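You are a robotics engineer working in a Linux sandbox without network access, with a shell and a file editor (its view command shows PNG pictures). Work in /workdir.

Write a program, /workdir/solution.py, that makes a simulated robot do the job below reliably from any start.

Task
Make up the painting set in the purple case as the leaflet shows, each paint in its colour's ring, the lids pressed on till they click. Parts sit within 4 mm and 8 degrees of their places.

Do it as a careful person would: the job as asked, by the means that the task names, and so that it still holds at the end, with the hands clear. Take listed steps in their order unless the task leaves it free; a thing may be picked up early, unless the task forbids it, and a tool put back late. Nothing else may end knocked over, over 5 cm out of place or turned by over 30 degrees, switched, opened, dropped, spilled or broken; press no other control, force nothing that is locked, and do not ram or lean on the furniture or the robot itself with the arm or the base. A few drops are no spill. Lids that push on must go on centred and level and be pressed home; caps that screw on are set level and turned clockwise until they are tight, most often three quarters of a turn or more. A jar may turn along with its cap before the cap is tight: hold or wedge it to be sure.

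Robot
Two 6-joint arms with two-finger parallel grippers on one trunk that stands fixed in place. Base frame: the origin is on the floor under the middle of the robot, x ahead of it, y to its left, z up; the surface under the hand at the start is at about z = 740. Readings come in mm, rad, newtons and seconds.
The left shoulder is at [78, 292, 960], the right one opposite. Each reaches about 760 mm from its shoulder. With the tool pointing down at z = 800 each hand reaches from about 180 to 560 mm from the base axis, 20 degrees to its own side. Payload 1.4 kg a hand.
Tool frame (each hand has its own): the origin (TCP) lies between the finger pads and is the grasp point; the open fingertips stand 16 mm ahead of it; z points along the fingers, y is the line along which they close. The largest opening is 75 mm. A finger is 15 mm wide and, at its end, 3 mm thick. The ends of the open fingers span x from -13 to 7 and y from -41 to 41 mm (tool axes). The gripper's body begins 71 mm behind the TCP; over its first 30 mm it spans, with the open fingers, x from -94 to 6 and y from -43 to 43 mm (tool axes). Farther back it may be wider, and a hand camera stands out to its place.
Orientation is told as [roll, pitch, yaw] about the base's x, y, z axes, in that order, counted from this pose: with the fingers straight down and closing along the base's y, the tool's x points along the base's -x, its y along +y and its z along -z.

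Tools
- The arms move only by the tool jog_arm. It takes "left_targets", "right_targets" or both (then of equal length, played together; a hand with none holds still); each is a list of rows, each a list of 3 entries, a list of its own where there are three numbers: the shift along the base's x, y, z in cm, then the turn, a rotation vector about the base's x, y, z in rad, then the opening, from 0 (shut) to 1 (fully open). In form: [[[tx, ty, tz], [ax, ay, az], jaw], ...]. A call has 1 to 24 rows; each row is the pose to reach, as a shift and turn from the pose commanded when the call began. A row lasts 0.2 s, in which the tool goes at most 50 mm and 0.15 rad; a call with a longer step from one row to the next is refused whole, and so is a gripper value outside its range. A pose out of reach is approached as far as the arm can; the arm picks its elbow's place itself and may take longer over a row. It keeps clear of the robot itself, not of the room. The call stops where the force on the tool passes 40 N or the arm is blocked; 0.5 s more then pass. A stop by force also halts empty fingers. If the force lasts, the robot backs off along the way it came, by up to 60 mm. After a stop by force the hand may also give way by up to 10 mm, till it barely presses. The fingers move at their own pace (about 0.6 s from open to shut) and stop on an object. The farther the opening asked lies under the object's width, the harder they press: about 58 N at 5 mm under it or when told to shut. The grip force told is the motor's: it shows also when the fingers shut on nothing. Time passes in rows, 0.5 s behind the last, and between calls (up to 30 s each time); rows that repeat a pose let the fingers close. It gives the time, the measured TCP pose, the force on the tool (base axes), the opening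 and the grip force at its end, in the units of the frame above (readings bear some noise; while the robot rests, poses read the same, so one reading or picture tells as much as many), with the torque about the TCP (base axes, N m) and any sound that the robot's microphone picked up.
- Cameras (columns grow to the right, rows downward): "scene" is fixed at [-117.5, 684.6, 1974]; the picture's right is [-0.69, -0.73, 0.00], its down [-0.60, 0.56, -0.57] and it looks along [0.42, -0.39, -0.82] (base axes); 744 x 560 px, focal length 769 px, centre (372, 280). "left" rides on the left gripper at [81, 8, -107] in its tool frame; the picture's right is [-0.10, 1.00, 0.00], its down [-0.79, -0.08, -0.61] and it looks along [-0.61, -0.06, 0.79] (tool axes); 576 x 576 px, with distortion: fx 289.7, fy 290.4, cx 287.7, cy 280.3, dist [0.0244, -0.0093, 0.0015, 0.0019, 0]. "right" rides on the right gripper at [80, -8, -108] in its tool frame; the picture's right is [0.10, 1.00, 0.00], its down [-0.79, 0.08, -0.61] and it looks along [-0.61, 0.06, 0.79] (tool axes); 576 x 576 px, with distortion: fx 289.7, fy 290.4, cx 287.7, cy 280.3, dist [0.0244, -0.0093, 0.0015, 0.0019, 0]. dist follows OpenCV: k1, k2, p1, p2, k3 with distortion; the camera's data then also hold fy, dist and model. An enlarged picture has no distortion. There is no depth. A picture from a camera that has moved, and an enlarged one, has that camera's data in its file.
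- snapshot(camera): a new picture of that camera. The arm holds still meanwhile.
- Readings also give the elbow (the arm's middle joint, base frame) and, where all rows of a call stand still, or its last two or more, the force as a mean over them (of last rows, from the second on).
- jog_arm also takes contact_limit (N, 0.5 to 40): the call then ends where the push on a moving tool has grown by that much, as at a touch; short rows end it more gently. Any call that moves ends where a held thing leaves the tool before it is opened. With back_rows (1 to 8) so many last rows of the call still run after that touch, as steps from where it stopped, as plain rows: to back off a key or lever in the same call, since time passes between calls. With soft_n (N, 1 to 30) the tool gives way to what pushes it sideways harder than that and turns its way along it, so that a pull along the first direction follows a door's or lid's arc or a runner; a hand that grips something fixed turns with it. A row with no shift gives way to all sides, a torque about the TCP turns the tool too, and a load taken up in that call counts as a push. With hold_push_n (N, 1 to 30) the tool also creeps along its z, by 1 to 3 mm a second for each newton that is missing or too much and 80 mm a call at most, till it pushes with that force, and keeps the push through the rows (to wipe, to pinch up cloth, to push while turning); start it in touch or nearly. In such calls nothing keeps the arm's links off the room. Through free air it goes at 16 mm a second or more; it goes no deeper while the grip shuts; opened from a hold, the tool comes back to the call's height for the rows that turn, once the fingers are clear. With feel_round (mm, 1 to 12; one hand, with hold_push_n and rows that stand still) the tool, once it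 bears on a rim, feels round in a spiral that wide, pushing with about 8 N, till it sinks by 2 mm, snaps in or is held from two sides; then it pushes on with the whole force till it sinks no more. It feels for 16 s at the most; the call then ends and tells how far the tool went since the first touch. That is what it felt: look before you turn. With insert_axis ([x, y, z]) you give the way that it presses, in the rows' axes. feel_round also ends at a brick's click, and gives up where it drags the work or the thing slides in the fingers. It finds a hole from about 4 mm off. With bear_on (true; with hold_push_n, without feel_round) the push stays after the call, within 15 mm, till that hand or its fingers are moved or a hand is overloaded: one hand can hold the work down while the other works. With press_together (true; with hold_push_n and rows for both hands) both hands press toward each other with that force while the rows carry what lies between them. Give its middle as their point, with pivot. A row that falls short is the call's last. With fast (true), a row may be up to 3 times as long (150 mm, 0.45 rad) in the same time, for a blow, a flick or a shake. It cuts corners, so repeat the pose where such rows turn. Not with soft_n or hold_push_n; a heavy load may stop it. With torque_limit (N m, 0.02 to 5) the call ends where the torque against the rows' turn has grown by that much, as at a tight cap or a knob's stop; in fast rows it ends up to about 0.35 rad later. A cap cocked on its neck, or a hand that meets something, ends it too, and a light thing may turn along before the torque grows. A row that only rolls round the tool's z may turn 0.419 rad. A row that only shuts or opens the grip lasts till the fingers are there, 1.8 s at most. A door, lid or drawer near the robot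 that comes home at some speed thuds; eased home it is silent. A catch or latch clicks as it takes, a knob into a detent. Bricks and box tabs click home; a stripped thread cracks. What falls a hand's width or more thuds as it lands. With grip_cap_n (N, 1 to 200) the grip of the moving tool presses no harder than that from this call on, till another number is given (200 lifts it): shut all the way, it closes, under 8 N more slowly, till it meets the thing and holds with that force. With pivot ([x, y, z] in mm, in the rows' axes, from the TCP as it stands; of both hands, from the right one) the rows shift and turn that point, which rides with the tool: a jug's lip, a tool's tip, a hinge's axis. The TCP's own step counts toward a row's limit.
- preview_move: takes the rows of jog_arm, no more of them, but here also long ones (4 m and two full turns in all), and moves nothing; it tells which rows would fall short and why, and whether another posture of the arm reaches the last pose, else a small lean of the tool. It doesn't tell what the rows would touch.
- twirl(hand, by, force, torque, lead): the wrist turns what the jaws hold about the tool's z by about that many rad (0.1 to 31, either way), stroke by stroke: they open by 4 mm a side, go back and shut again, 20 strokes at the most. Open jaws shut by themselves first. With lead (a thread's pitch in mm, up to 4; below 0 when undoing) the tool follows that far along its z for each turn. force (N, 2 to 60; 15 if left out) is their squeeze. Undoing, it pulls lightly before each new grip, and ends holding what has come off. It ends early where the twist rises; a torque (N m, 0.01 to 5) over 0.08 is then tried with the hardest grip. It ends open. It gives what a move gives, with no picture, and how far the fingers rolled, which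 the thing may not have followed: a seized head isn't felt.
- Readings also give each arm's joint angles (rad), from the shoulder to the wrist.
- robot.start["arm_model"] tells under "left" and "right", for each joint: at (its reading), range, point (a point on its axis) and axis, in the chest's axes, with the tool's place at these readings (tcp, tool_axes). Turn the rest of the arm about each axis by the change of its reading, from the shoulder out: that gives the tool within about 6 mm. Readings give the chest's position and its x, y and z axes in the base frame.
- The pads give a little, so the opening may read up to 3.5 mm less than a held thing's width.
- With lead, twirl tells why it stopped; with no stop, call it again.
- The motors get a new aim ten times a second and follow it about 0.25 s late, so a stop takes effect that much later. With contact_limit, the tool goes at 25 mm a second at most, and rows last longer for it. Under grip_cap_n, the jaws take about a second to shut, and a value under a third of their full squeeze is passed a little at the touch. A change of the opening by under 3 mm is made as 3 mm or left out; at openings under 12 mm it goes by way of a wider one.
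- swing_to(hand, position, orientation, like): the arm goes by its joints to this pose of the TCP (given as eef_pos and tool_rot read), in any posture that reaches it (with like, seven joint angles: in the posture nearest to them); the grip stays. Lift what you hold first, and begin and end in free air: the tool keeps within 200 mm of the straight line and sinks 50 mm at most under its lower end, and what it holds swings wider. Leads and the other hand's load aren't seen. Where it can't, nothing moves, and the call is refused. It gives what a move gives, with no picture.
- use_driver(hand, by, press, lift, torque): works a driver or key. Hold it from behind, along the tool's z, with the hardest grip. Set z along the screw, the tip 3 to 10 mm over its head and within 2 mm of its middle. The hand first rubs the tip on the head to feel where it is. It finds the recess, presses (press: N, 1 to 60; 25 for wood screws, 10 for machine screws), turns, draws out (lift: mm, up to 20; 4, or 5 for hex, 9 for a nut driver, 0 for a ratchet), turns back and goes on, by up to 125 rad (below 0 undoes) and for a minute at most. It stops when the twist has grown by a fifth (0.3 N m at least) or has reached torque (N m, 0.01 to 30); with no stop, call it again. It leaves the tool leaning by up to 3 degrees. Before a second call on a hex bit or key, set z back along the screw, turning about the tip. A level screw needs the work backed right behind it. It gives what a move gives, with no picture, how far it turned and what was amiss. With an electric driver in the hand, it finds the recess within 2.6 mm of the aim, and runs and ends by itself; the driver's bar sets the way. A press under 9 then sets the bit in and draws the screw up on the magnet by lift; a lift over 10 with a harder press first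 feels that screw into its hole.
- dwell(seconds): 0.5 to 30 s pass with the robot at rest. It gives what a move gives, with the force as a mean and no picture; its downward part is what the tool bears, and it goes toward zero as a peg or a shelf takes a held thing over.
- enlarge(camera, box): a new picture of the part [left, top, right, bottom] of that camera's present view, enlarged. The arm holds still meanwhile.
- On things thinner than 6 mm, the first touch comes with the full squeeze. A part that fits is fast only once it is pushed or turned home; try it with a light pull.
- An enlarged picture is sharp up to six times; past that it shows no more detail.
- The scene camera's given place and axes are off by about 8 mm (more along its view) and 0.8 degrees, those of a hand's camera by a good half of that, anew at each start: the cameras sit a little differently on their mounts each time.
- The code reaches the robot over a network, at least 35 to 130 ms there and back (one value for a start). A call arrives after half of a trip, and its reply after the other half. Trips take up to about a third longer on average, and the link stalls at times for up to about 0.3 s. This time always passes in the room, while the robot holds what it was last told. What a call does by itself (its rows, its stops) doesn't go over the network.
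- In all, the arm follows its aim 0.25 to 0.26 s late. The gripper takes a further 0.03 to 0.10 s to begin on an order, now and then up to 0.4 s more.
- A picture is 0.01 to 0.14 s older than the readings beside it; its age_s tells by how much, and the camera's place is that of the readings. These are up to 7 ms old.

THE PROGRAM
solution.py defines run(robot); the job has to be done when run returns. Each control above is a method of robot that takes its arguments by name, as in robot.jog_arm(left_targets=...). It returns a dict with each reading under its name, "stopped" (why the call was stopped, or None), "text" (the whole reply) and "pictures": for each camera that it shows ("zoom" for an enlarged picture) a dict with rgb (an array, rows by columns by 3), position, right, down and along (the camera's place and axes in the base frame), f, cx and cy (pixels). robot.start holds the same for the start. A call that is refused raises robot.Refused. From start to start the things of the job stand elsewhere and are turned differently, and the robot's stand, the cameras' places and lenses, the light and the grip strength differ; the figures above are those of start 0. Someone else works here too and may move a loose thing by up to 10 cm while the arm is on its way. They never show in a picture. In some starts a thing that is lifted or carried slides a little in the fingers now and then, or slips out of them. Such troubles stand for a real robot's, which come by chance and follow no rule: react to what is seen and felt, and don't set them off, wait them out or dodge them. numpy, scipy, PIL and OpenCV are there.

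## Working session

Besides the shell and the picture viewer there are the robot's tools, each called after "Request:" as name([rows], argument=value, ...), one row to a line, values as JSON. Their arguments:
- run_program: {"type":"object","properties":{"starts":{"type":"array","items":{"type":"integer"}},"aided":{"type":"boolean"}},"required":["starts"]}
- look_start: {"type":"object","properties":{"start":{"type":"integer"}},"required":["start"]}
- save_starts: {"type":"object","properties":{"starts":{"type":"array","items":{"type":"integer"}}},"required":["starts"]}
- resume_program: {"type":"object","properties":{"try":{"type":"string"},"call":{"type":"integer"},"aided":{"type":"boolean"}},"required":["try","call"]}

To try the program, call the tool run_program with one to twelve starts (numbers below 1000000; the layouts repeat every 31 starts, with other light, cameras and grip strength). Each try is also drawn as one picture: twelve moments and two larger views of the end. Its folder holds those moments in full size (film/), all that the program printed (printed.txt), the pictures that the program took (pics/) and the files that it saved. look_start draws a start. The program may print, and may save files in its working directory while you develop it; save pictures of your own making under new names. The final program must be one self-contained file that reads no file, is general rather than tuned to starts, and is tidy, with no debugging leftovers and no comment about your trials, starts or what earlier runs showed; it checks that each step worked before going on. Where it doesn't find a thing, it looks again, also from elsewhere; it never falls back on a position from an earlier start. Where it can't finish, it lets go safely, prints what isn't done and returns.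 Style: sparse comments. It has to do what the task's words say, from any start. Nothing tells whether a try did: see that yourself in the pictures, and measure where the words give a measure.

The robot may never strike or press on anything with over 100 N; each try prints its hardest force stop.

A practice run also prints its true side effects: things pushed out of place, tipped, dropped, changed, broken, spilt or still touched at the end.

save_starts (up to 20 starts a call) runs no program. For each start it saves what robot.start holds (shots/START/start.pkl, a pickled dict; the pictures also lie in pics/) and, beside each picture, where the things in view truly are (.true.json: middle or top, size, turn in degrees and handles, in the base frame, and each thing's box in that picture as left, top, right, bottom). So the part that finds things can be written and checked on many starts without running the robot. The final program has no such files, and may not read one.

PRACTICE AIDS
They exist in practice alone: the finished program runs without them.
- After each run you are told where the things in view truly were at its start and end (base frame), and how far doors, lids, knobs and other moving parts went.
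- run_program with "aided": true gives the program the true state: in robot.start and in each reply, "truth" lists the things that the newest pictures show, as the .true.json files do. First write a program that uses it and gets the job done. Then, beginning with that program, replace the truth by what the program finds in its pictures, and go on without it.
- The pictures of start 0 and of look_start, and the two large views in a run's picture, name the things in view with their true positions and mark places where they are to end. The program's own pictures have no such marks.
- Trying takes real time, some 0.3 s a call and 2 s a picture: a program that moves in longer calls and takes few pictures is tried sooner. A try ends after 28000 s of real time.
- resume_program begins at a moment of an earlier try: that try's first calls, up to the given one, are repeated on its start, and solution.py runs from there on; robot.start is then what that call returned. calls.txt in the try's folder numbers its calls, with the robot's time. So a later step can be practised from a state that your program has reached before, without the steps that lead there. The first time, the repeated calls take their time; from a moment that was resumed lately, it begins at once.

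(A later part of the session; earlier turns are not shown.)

```bash
cd /workdir && ls && wc -l dev/src/* && cat dev/src/10_base.py dev/src/55_world.py
```

```text
cache
dev
pics
runs
shots
solution.py
src
start0wc: 'dev/src/*': No such file or directory
```

```bash
cd /workdir && cat dev/src/57_plan.py
```

```text
cat: dev/src/57_plan.py: No such file or directory
```

```bash
cd /workdir && cat dev/src/70_job.py
```

```text
cat: dev/src/70_job.py: No such file or directory
```

```bash
cd /workdir && wc -l src/* && cat src/10_base.py src/55_world.py
```

```text
   127 src/10_base.py
    30 src/15_shapes.py
   151 src/20_view.py
   145 src/30_case.py
    80 src/35_gripper.py
   361 src/36_parts.py
   187 src/40_arm.py
   196 src/50_rig.py
   187 src/55_world.py
   250 src/57_plan.py
   220 src/60_sight.py
   538 src/70_job.py
  2472 total
"""Makes up the painting set: figures, brushes and pots into the case, then the lids.

The cameras and arms are calibrated against the case. Each part is found by its outline, sighted again between the
fingers and over its place, edged in and looked at. Lengths are in mm; poses are 4 x 4 matrices."""
import contextlib
import copy
import itertools

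import numpy as np
import cv2
from scipy.spatial.transform import Rotation

TABLE = 740.0
SIDE = {"left": 1.0, "right": -1.0}
DOWN = np.diag([-1.0, 1.0, -1.0])
DEG = np.pi / 180
UP = np.array([0.0, 0.0, 1.0])


def turn(axis, a):
    R = np.zeros(np.shape(a) + (3, 3))
    i, j = (axis + 1) % 3, (axis + 2) % 3
    R[..., axis, axis] = 1
    R[..., i, i] = R[..., j, j] = np.cos(a)
    R[..., j, i], R[..., i, j] = np.sin(a), -np.sin(a)
    return R


def rx(a):
    return turn(0, a)


def ry(a):
    return turn(1, a)


def rz(a):
    return turn(2, a)


def expm(v):
    return cv2.Rodrigues(np.asarray(v, float))[0]


def logm(R):
    return Rotation.from_matrix(R).as_rotvec()


def vec(*parts):
    return np.stack(np.broadcast_arrays(*parts), -1).astype(float)


def pose(p=(0, 0, 0), R=np.eye(3)):
    T = np.zeros(np.broadcast_shapes(np.shape(p)[:-1], R.shape[:-2]) + (4, 4))
    T[..., :3, :3], T[..., :3, 3], T[..., 3, 3] = R, p, 1
    return T


def flat(x, y, yaw=0.0, z=TABLE):
    return pose(vec(x, y, z), rz(yaw))


def raised(T, dz):
    return pose(vec(0, 0, dz)) @ T


def inv(T):
    R = T[..., :3, :3].swapaxes(-1, -2)
    return pose(-(R @ T[..., :3, 3:])[..., 0], R)


def apply(T, P):
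    if T.ndim == 2:
        return np.asarray(P) @ T[:3, :3].T + T[:3, 3]
    return np.asarray(P) @ T[..., :3, :3].swapaxes(-1, -2) + T[..., None, :3, 3]


def nudged(T, x):
    """T shifted by x[:3] and turned about its own origin by x[3:], both in the outer frame."""
    return pose(T[:3, 3] + x[:3], expm(x[3:]) @ T[:3, :3])


def between(A, B):
    return np.r_[B[:3, 3] - A[:3, 3], logm(B[:3, :3] @ A[:3, :3].T)]


def yaw_of(T):
    return np.arctan2(T[..., 1, 0] - T[..., 0, 1], T[..., 0, 0] + T[..., 1, 1])


def wrap(a, period=2 * np.pi):
    return (a + period / 2) % period - period / 2


def norm(v):
    return np.linalg.norm(v, axis=-1)


def unit(v):
    return v / (norm(v)[..., None] + 1e-12)


def lifted(P, z):
    return np.c_[P, np.broadcast_to(z, len(P))]


def circle(r, n=48):
    a = np.arange(n) * 2 * np.pi / n
    return r * np.c_[np.cos(a), np.sin(a)]


def resample(P, step):
    Q = np.r_[P, P[:1]]
    s = np.r_[0, np.cumsum(norm(np.diff(Q, axis=0)))]
    t = np.linspace(0, s[-1], int(round(s[-1] / step)), endpoint=False)
    return np.c_[np.interp(t, s, Q[:, 0]), np.interp(t, s, Q[:, 1])]


def outward(P):
    t = unit(np.roll(P, -1, 0) - np.roll(P, 1, 0))
    return np.c_[t[:, 1], -t[:, 0]]


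def outline(text):
    return np.array(text.split(), float).reshape(-1, 2) / 10




COUNTS = {"lid": len(PAINTS), "brush": len(SLOTS)}
LID_ON, BRUSH_REST = FLOOR + 20.5, 12.0


def home(model, place):
    """Where a part ends, in the case's frame."""
    return flat(*{**FIGURES, **PAINTS, **SLOTS}[place], 0, LID_ON if model.name == "lid" else FLOOR)


class Part:
    """`pose` is None while it is not known where the part lies; `near` is where it was last."""

    def __init__(self, model):
        self.model, self.pose, self.place, self.near = model, None, None, None
        self.setbacks, self.tried = 0, []

    def lose(self):
        if self.pose is not None:
            self.near, self.pose, self.place = self.xy, None, None

    @property
    def xy(self):
        return self.pose[:2, 3]

    @property
    def range(self):
        return min(norm(self.xy - root(hand)[:2]) for hand in SIDE)

    def wariness(self, T):
        """A cost for tool poses that are turned like those which have failed on this part."""
        return sum(3 * np.exp(10 * ((T[:, :3, :3] * R).sum((1, 2)) - 3)) for R in self.tried)


def level(T, z=None):
    return flat(*T[:2, 3], yaw_of(T), T[2, 3] if z is None else z)


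def rectangle(x0, x1, y0, y1):
    return np.array([[x0, y0, 0], [x1, y0, 0], [x1, y1, 0], [x0, y1, 0]], float)


def disc(radius):
    n = int(radius)
    return (norm(vec(*np.mgrid[-n:n + 1, -n:n + 1])) <= radius).astype(np.uint8)


class World:
    """The table as seen so far: its bare places, the leaflet, the brushes' rest and the parts."""
    LOW, HIGH, CELL = np.array([0.0, -800.0]), np.array([1100.0, 900.0]), 2.0

    def __init__(self, cal):
        self.cal, self.rests, self.leaflet = cal, {}, None
        self.kit = [Part(model) for name, model in MODELS.items() for _ in range(COUNTS.get(name, 1))]
        self.grid = vec(*np.meshgrid(*[np.arange(a, b, self.CELL) for a, b in zip(self.LOW, self.HIGH)]))
        self.seen, self.green, self.pale, self.dark = np.zeros((4,) + self.grid.shape[:2], bool)
        self.mat = np.zeros(self.grid.shape[:2], np.float32)

    @property
    def parts(self):
        return [p for p in self.kit if p.pose is not None]

    def cell(self, P):
        return (P[..., :2] - self.LOW) / self.CELL

    def on_case(self, P, margin=0.0):
        case = self.cal.case()
        return (abs((P[..., :2] - case[:2, 3]) @ case[:2, :2]) < [160 + margin, 104 + margin]).all(-1)

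    def behind_leaflet(self, P):
        if self.leaflet is None:
            return np.full(P.shape[:-1], -1.0)
        Q = (P[..., :2] - self.leaflet[:2, 3]) @ self.leaflet[:2, :2]
        return np.where(abs(Q[..., 1]) < 225, Q[..., 0], -1.0)

    def chart(self, view, cam):
        logs, shown, P = view.plan_view(cam, TABLE, self.LOW, self.HIGH, self.CELL)
        shown &= norm(P[..., :2] - cam[:2, 3]) < 2.2 * (cam[2, 3] - TABLE)
        light, plain = logs.mean(-1) - view.light, abs(greenness(logs) - 0.02) < 0.065
        self.seen |= shown
        self.green |= shown & table_green(logs)
        self.pale |= shown & plain & (light > -0.7)
        self.dark |= shown & plain & (light < -0.8)
        dark = cv2.morphologyEx((self.dark & ~self.green).astype(np.float32), cv2.MORPH_OPEN, disc(5))
        self.mat = 3 * cv2.morphologyEx(dark, cv2.MORPH_CLOSE, disc(20))

    def unseen(self, xy):
        """How many cells round a spot have not shown in any picture."""
        return (~self.seen & (norm(self.grid - xy) < 150)).sum()

    def find_leaflet(self):
        """Its foot is the long border between the table and paper behind the case."""
        side = (self.pale & ~self.green).astype(np.float32)[::2, ::2] - self.green[::2, ::2]
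        P = self.grid[::2, ::2]
        d = P - self.cal.case()[:2, 3]
        allowed = (d[..., 0] > 120) & (d[..., 0] < 420) & (abs(d[..., 1]) < 160)
        best = 0.45
        for yaw in np.arange(-14, 15, 2) * DEG:
            Q = vec(*np.meshgrid(np.arange(-80, 81, 4), np.arange(-216, 217, 4))) @ rz(yaw)[:2, :2]
            template = (np.sign(Q[..., 0]) * (abs(Q) < [18, 205]).all(-1)).astype(np.float32)
            score = cv2.filter2D(side, -1, template / abs(template).sum()) * allowed
            if score.max() > best:
                best, self.leaflet = score.max(), flat(*P.reshape(-1, 2)[score.argmax()], yaw)

    def grounds(self, model, xy):
        """The heights at which the foot of a part may lie here, the likeliest first."""
        if self.on_case(xy):
            under = [(p.model, self.pose_of(p)) for p in self.parts if p.place]
            return [TABLE + FOAM] + [T[2, 3] + m.height for m, T in under if norm(T[:2, 3] - xy) < 22]
        z = TABLE + float(sample(self.mat, self.cell(xy)[None, None])[0, 0])
        return [TABLE + BRUSH_REST, z] if model.name == "brush" else [z]

    def ground(self, model, T):
        return min(self.grounds(model, T[:2, 3]), key=lambda z: abs(z - T[2, 3]))

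    def heights(self, without=None):
        """How high things stand over the table, cell by cell."""
        H = np.maximum(self.mat, (1.8 * self.behind_leaflet(self.grid)).clip(0, 320).astype(np.float32))

        def draw(T, P, height):
            cv2.fillPoly(H, [np.round(self.cell(apply(T, P)) * 8).astype(np.int32)], float(height), shift=3)

        for T in self.rests.values():
            draw(T, rectangle(-22, 22, -45, 51), 5)
            draw(T, rectangle(-22, 22, -40, -26), 14)
            draw(T, rectangle(-22, 22, 28, 42), 14)
        case = self.cal.case()
        draw(case, rectangle(-160, 160, -104, 104), RIM)
        draw(case, rectangle(-153, 153, -97, 97), FOAM)
        for slot in SLOTS:
            draw(case, lifted(CASE.holes[slot], 0), FLOOR)
        for part in sorted(self.parts, key=lambda p: self.pose_of(p)[2, 3] + p.model.height):
            if part is not without:
                T = self.pose_of(part)
                draw(T, lifted(part.model.rim, 0), T[2, 3] - TABLE + part.model.height + 1)
        return H

    def pose_of(self, part):
        return self.cal.case() @ home(part.model, part.place) if part.place else part.pose

    def clearance(self, H, P):
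        """The least height of each set of points over the map H."""
        i = self.cell(P).round().astype(int)
        under = H[i[..., 1].clip(0, H.shape[0] - 1), i[..., 0].clip(0, H.shape[1] - 1)]
        return (P[..., 2] - TABLE - under).min(-1)

    def bare_spots(self, H, radius):
        bare = cv2.morphologyEx(self.green.astype(np.uint8), cv2.MORPH_CLOSE, disc(16)) & (H == 0)
        room = cv2.distanceTransform(bare.astype(np.uint8), cv2.DIST_L2, 5)[::5, ::5] * self.CELL
        P = self.grid[::5, ::5]
        room[(P[..., 0] > 660) | (abs(P[..., 1]) > 600)] = 0
        spots = []
        while room.max() > radius:
            spots.append(P.reshape(-1, 2)[np.minimum(room, radius + 35).argmax()])
            room[norm(P - spots[-1]) < 45] = 0
        return np.reshape(spots, (-1, 2))

    def loose(self, name=None):
        return [p for p in self.parts if not p.place and name in (None, p.model.name)]

    def lost(self, name=None):
        return [p for p in self.kit if p.pose is None and name in (None, p.model.name)]

    def places(self, name):
        """The places that are ready for such a part."""
        taken = [p.place for p in self.kit if p.model.name == name]
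        pots = [p.place for p in self.kit if p.place and p.model.name in PAINTS]
        return [p for p in {"brush": SLOTS, "lid": pots}.get(name, [name]) if p not in taken]

    def put(self, part, T):
        """Takes note of where a part lies, and of the rest under a brush."""
        part.pose = level(T)
        if part.model.name == "brush" and not self.on_case(part.xy, 20) and T[2, 3] > TABLE + BRUSH_REST - 4:
            self.rests[part] = part.pose

    def absorb(self, fit):
        """Takes a sighting as the known part nearest to it, or as one that was missing."""
        T, name = fit.pose, fit.model.name
        here = [p for p in self.loose() if norm(p.xy - T[:2, 3]) < (30 if p.model is fit.model else 20)]
        same = [p for p in here if p.model is fit.model] + self.lost(name)
        if name not in COUNTS and fit.share > 0.7:
            same += self.loose(name)
        if same:
            for part in here:
                part.lose()
            self.put(same[0], T)
```

```bash
cd /workdir && cat src/57_plan.py
```

```text
HEADINGS = np.arange(36) * 10 * DEG
TILTS = np.array([0, 10, 19, 27, 34, 40, 45, 49, 52, 55, 58, 60, -14, -24, -32]) * DEG
PAD = resample(np.array([[5.7, 16.3], [-6.5, 16.3], [-46, -27.5], [5.7, -27.5]]), 0.5)
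# A grip is rated with the whole pad and with parts of it, as the hand may stand high or off its mark.
SPANS = np.array([[-1, 1], [-1, 0.4], [-0.4, 1], [-1.2, 0], [0, 1.2]])
STOPOVER, STRETCHED = 9.0, 8.0
RELEASE, HOVER = 8.0, 45.0


def pad_span(tilt, height):
    """From the TCP: the pad's lowest level, and how far back and ahead it reaches within `height` above that."""
    Q = np.insert(PAD, 1, 0, axis=1) @ attitude(0, tilt).T
    low = Q[:, 2].min()
    x = Q[Q[:, 2] <= low + height, 0]
    return low, x.min(), x.max()


def pinch(P, N, back, ahead):
    """For pads from x = back to ahead closing along y: the middle, the width, how askew the contacts push,
    and how near to a pad's end they lie, from 0 to 1."""
    inside = (P[:, 0] > back) & (P[:, 0] < ahead)
    if inside.sum() < 8:
        return 0.0, 0.0, np.pi, 1.0
    P, N = P[inside], N[inside]
    touch = [s * P[:, 1] > (s * P[:, 1]).max() - 0.35 for s in (1, -1)]
    width, (a, b) = np.ptp(P[:, 1]), [P[t, 0] for t in touch]
    skew = np.arctan2(max(a.min() - b.max(), b.min() - a.max(), 0), width)
    slope = max(np.arcsin(max(N[t, 0].min(), -N[t, 0].max(), 0)) for t in touch)
    outer = max(abs(x.mean() * 2 - back - ahead) for x in (a, b)) / (ahead - back)
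    return (P[:, 1].max() + P[:, 1].min()) / 2, width, max(skew, 0.7 * slope), outer


class Grasps:
    """The ways to hold a part, as arrays; `pose` is the tool in the part's frame."""

    def __init__(self, model):
        rows = list(self.of_brush() if model.name == "brush" else self.of_upright(model))
        self.pose, self.heading, self.tilt, self.width, self.opening, self.cost = map(np.array, zip(*rows))
        if model.name == "brush":
            self.twins = pose((0, 0, 5)) @ pose(R=ry(np.arange(-6, 7) * 12 * DEG)) @ pose((0, 0, -5))
        else:
            n = model.symmetry or len(HEADINGS)
            self.twins = flat(0, 0, np.arange(n) * 2 * np.pi / n, 0)

    @staticmethod
    def of_brush():
        for i in (9, 27):
            for j, tilt in enumerate(TILTS[:8]):
                low, back, ahead = pad_span(tilt, 4)
                for lean in np.arange(-4, 5) * 12 * DEG:
                    G = pose((0, 0, 5), rz(HEADINGS[i]) @ rx(lean)) @ pose((-(back + ahead) / 2, 0, -3.5 - low),
                                                                          attitude(0, tilt))
                    yield G, i, j, 10.0, 24.0, (lean / 0.5) ** 2

    @staticmethod
    def of_upright(model):
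        rim, foot = resample(model.rim, 0.5), 3.0 if model.name == "lid" else 12.0 if model.name in PAINTS else 7.0
        for j, tilt in enumerate(TILTS):
            low, back, ahead = pad_span(tilt, min(model.height - 1.5 - foot, 9))
            _, far_back, far_ahead = pad_span(tilt, model.height + 2 - foot)
            half = min((ahead - back) / 2, 11)
            middle = back + half
            for i, heading in enumerate(HEADINGS):
                P, N = rim @ rz(heading)[:2, :2], outward(rim) @ rz(heading)[:2, :2]
                options = []
                for shift in np.arange(-9, 10, 1.5) if model.symmetry else (0,):
                    pinches = [pinch(P, N, *span) for span in shift + half * SPANS]
                    askew = np.array([p[2] for p in pinches]) / (DEG * np.array([18, 18, 18, 26, 26]))
                    y, width, _, outer = pinches[0]
                    options.append(((askew ** 2).sum() + 4 * outer ** 4 + (shift / 12) ** 2, shift, y, width))
                cost, shift, y, width = min(options)
                x = shift - middle
                swept = P[(P[:, 0] > x + far_back - 3) & (P[:, 0] < x + far_ahead + 3), 1]
                if cost < 5:
                    yield (pose(R=rz(heading)) @ pose((x, y, foot - low), attitude(0, tilt)), i, j, width,
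                           min(2 * abs(swept - y).max() + 14, 75), max(cost, 3 * cost - 4) + 2 * (tilt < 0))


class Move:
    """One pick and place: `grasp` is the tool in the part's frame; `goal` is a pose in the case or on the table."""

    def __init__(self, hand, grasps, i, goal, place, cost):
        self.hand, self.index, self.goal, self.place, self.cost = hand, i, goal, place, cost
        self.grasp, self.width, self.opening = grasps.pose[i], grasps.width[i], grasps.opening[i]


class Drag:
    """Shut fingertips, GAP mm over a part's top at `grasp` in its frame, bear on it and draw it along by `pull`."""
    GAP, STROKE, FORCE = 4.0, 13.0, 3.0
    opening = 0.0

    def __init__(self, hand, grasp, pull, cost):
        self.hand, self.grasp, self.pull, self.cost = hand, grasp, pull, cost


class Planner:
    def __init__(self, world):
        self.world, self.cal = world, world.cal
        self.grasps = {}

    def points(self, hand, T, opening, margin=0.0):
        P, side = hand_points(self.cal.mount(hand))
        spread = (np.asarray(opening)[..., None] * side / 2)[..., None] * T[..., None, :3, 1]
        return apply(T, P) + spread - margin * (norm(P) > 55)[:, None] * UP

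    def maps(self, part):
        H = self.world.heights(part)
        return H, cv2.dilate(H, disc(1.5)), cv2.dilate(H, disc(4))

    def hidden(self, hand, T, short=5.0):
        """Whether the platform hides from the hand's camera a spot so many mm short of the fingertips."""
        eye = (T @ self.cal.mount(hand))[..., :3, 3]
        return np.any([behind_platform(e, T[..., :3, 3] - [short, 0, 10] - e) for e in (eye, eye + 50 * UP)], 0)

    def lookout(self, hand, T):
        """The hover over a tool pose, moved forward where the platform is in the camera's way."""
        ahead = max(PLATFORM[1, 0] + 15 - (T @ self.cal.mount(hand))[0, 3], 0) * self.hidden(hand, T)
        return pose((ahead, 0, HOVER)) @ T

    def strain(self, hand, T, opening, maps, margin=2.0):
        """The cost of standing at tool poses: infinite out of reach or in collision.

        All but the fingertips keep `margin` mm over things."""
        shape, T = T.shape[:-2], T.reshape(-1, 4, 4)
        opening, cost = np.broadcast_to(opening, shape).ravel(), np.full(len(T), np.inf)
        q, spare = inverse(hand, inv(self.cal.base(hand)) @ T)
        i = np.flatnonzero((spare > 0.5) & (q > LOW - 0.15).all(1) & (q < HIGH + 0.15).all(1))
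        q, spare[i] = self.cal.joints(hand, T[i])
        both = np.array([q, self.cal.joints(hand, raised(T[i], 50))[0]])
        room = np.delete(np.minimum(both - LOW, HIGH - both), 2, axis=2).min((0, 2), initial=9)
        ok = (room > 0.03) & (spare[i] > 0.5) & (q[:, 2] < 2.6)
        crowded = crowding(hand, forward(hand, both), opening[i])
        ok &= (crowded[0] < 0) & (crowded[1] < 20)
        cramp = 6 * self.hidden(hand, T[i]) + 3 * self.hidden(hand, T[i], 25) + (crowded + 6).clip(0).sum(0) / 4
        i, room, cramp = i[ok], room[ok], cramp[ok]
        for k in range(0, len(i), 2000):
            some = i[k:k + 2000]
            P = self.points(hand, T[some], opening[some], margin)
            tight, wide = [self.world.clearance(H, P) for H in maps[1:]]
            cost[some] = np.where(tight < 0, np.inf, 2.0 * (wide < 0) + (2 - tight).clip(0))
        tilt = np.arccos((-T[i, 2, 2]).clip(-1, 1))
        cramp += 4 * (1 - room / 0.25).clip(0) ** 2 + 6 * (1 - spare[i] / 20).clip(0) ** 3
        cost[i] += (tilt / 0.75) ** 4 + cramp
        return cost.reshape(shape)

    def plan(self, part, places, busy=None, before=None):
        """The first move of the cheapest way into one of the places, by way of the table where need be."""
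        if isinstance(before, Drag):
            return before
        model, case, maps = part.model, self.cal.case(), self.maps(part)
        if model.name not in self.grasps:
            self.grasps[model.name] = Grasps(model)
        g = self.grasps[model.name]
        goals = np.concatenate([home(model, place) @ g.twins for place in places])
        around = [H + min(part.pose[2, 3] - self.world.ground(model, part.pose), 0) for H in maps]
        take, leave, target = {}, {}, {}
        for hand in SIDE:
            T = part.pose @ g.pose
            take[hand] = self.strain(hand, T, g.opening, around) + g.cost + 1.0 * (hand != busy) + part.wariness(T)
            if before:
                take[hand] += 8 * ((np.arange(len(T)) != before.index) | (hand != before.hand))
            kinds = np.flatnonzero((g.heading == 0) | bool(model.symmetry))
            T = raised(case @ goals, short_of_home(model))[:, None] @ g.pose[kinds]
            cost = 2 * self.strain(hand, T, g.width[kinds] + (2 if model.name == "brush" else RELEASE), maps, 4)
            tilt = TILTS[g.tilt[kinds]]
            cost += len(part.tried) * (tilt / 0.5) ** 2 + (tilt / DEG - 48).clip(0)
            leave[hand], target[hand] = np.full(len(g.pose), np.inf), np.zeros((len(g.pose), 2), int)
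            if model.symmetry:
                leave[hand][kinds], target[hand][kinds, 0] = cost.min(0), cost.argmin(0)
            else:
                for n, k in enumerate(kinds):
                    alike = g.tilt == g.tilt[k]
                    leave[hand][alike], target[hand][alike, 0] = cost[:, n].min(), cost[:, n].argmin()
                    target[hand][alike, 1] = g.heading[alike]
        moves = []
        for hand in SIDE:
            i = (take[hand] + leave[hand]).argmin()
            k, back = target[hand][i]
            moves.append(Move(hand, g, i, goals[k] @ flat(0, 0, -HEADINGS[back], 0), places[k // len(g.twins)],
                              take[hand][i] + leave[hand][i]))
        if min(m.cost for m in moves) > STOPOVER:
            moves += self.by_table(model, g, maps, take, leave)
        best, easiest = min(moves, key=lambda m: m.cost), min(cost.min() for cost in take.values())
        if model.name != "brush" and easiest > STRETCHED and (part.range > 620 or np.isinf(best.cost)):
            drag = min((self.drag(hand, part, around) for hand in SIDE), key=lambda m: m.cost + 2 * (m.hand != busy))
            best = drag if drag.cost < easiest + 3 else best
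        return best if np.isfinite(best.cost) else None

    def by_table(self, model, g, maps, take, leave):
        spots = self.world.bare_spots(maps[0], model.radius + 12)
        if not len(spots):
            return []
        turned = (np.arange(len(HEADINGS))[:, None] + g.heading) % len(HEADINGS)
        costs = {}
        for hand in SIDE:
            table = np.full((len(spots), len(HEADINGS), len(TILTS)), np.inf, np.float32)
            for j in set(g.tilt):
                alike = np.flatnonzero(g.tilt == j)
                i = alike[g.cost[alike].argmin()]
                T = flat(spots[:, :1], spots[:, 1:], HEADINGS - HEADINGS[g.heading[i]]) @ g.pose[i]
                table[:, :, j] = self.strain(hand, T, g.opening[alike].max(), maps)
            costs[hand] = table[:, turned, g.tilt]
        to_go = dict(leave)
        for _ in range(3):
            onward = np.min([(costs[h] + to_go[h] + g.cost).min(2) for h in SIDE], 0) + STOPOVER
            via = {h: (costs[h] + onward[..., None]).reshape(-1, len(g.pose)) for h in SIDE}
            to_go = {h: np.minimum(leave[h], via[h].min(0)) for h in SIDE}
        moves = []
        for hand in SIDE:
            total = take[hand] + via[hand].min(0)
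            i = total.argmin()
            spot, k = divmod(via[hand][:, i].argmin(), len(HEADINGS))
            moves.append(Move(hand, g, i, flat(*spots[spot], HEADINGS[k]), None, total[i]))
        return moves

    def refuge(self, hand, part, held):
        """The easiest pose on the table in which to set the held part down."""
        maps = self.maps(part)
        spots = self.world.bare_spots(maps[0], part.model.radius + 12)
        goals = np.r_[part.pose[None], flat(spots[:, :1], spots[:, 1:], HEADINGS).reshape(-1, 4, 4)]
        cost = self.strain(hand, goals @ inv(held), RELEASE + 2 * abs(held[1, 3]) + 2 * part.model.radius, maps)
        return goals[np.argmin(cost + norm(goals[:, :2, 3] - part.xy) / 100)]

    def drag(self, hand, part, maps):
        """The best way to draw a part toward an arm, if possible by its far edge. The hand lies on its side."""
        model, inward = part.model, unit((root(hand) - part.pose[:3, 3]) * [1, 1, 0])
        azimuth, slants = np.arctan2(-inward[1], -inward[0]), np.arange(45, 73, 3) * DEG
        R = np.concatenate([attitude(azimuth + s * np.pi / 2, 0, -s * slants) for s in (1, -1)])
        tips = R[:, :, 2] * 16.3 - R[:, :, 1] * np.sign(R[:, 2:, 1]) * 2.7
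        rim, best = lifted(model.rim, 0) @ part.pose[:3, :3].T, Drag(hand, None, None, np.inf)
        angles = np.array([0, 25, -25, 50, -50]) * DEG
        for angle, (beyond, doubt) in itertools.product(angles, ((5, 0), (2, 2), (-6, 7))):
            pull = rz(angle) @ inward
            path = pose(np.linspace(0, 3 * Drag.STROKE, 5)[:, None] * pull)
            if self.world.clearance(maps[0], apply(path, part.pose[:3, 3] + 1.15 * rim + 1.5 * UP)).min() < 0:
                continue
            edge = (rim[abs(rim @ np.cross(UP, pull)) < 5] @ -pull).max()
            T = pose(part.pose[:3, 3] + UP * model.height - (edge + beyond) * pull - tips, R)
            cost = self.strain(hand, path[:, None] @ T, 0.0, maps, 4).max(0)
            cost += doubt + (angle / 0.5) ** 2 + part.wariness(T)
            if cost.min() < best.cost:
                best = Drag(hand, inv(part.pose) @ raised(T[cost.argmin()], Drag.GAP), pull, cost.min())
        return best


def short_of_home(model):
    """How far above its end a part is let go, so that the fingers stay off the case."""
    return 3.0 if model.name in FIGURES or model.name == "brush" else 0.0
```

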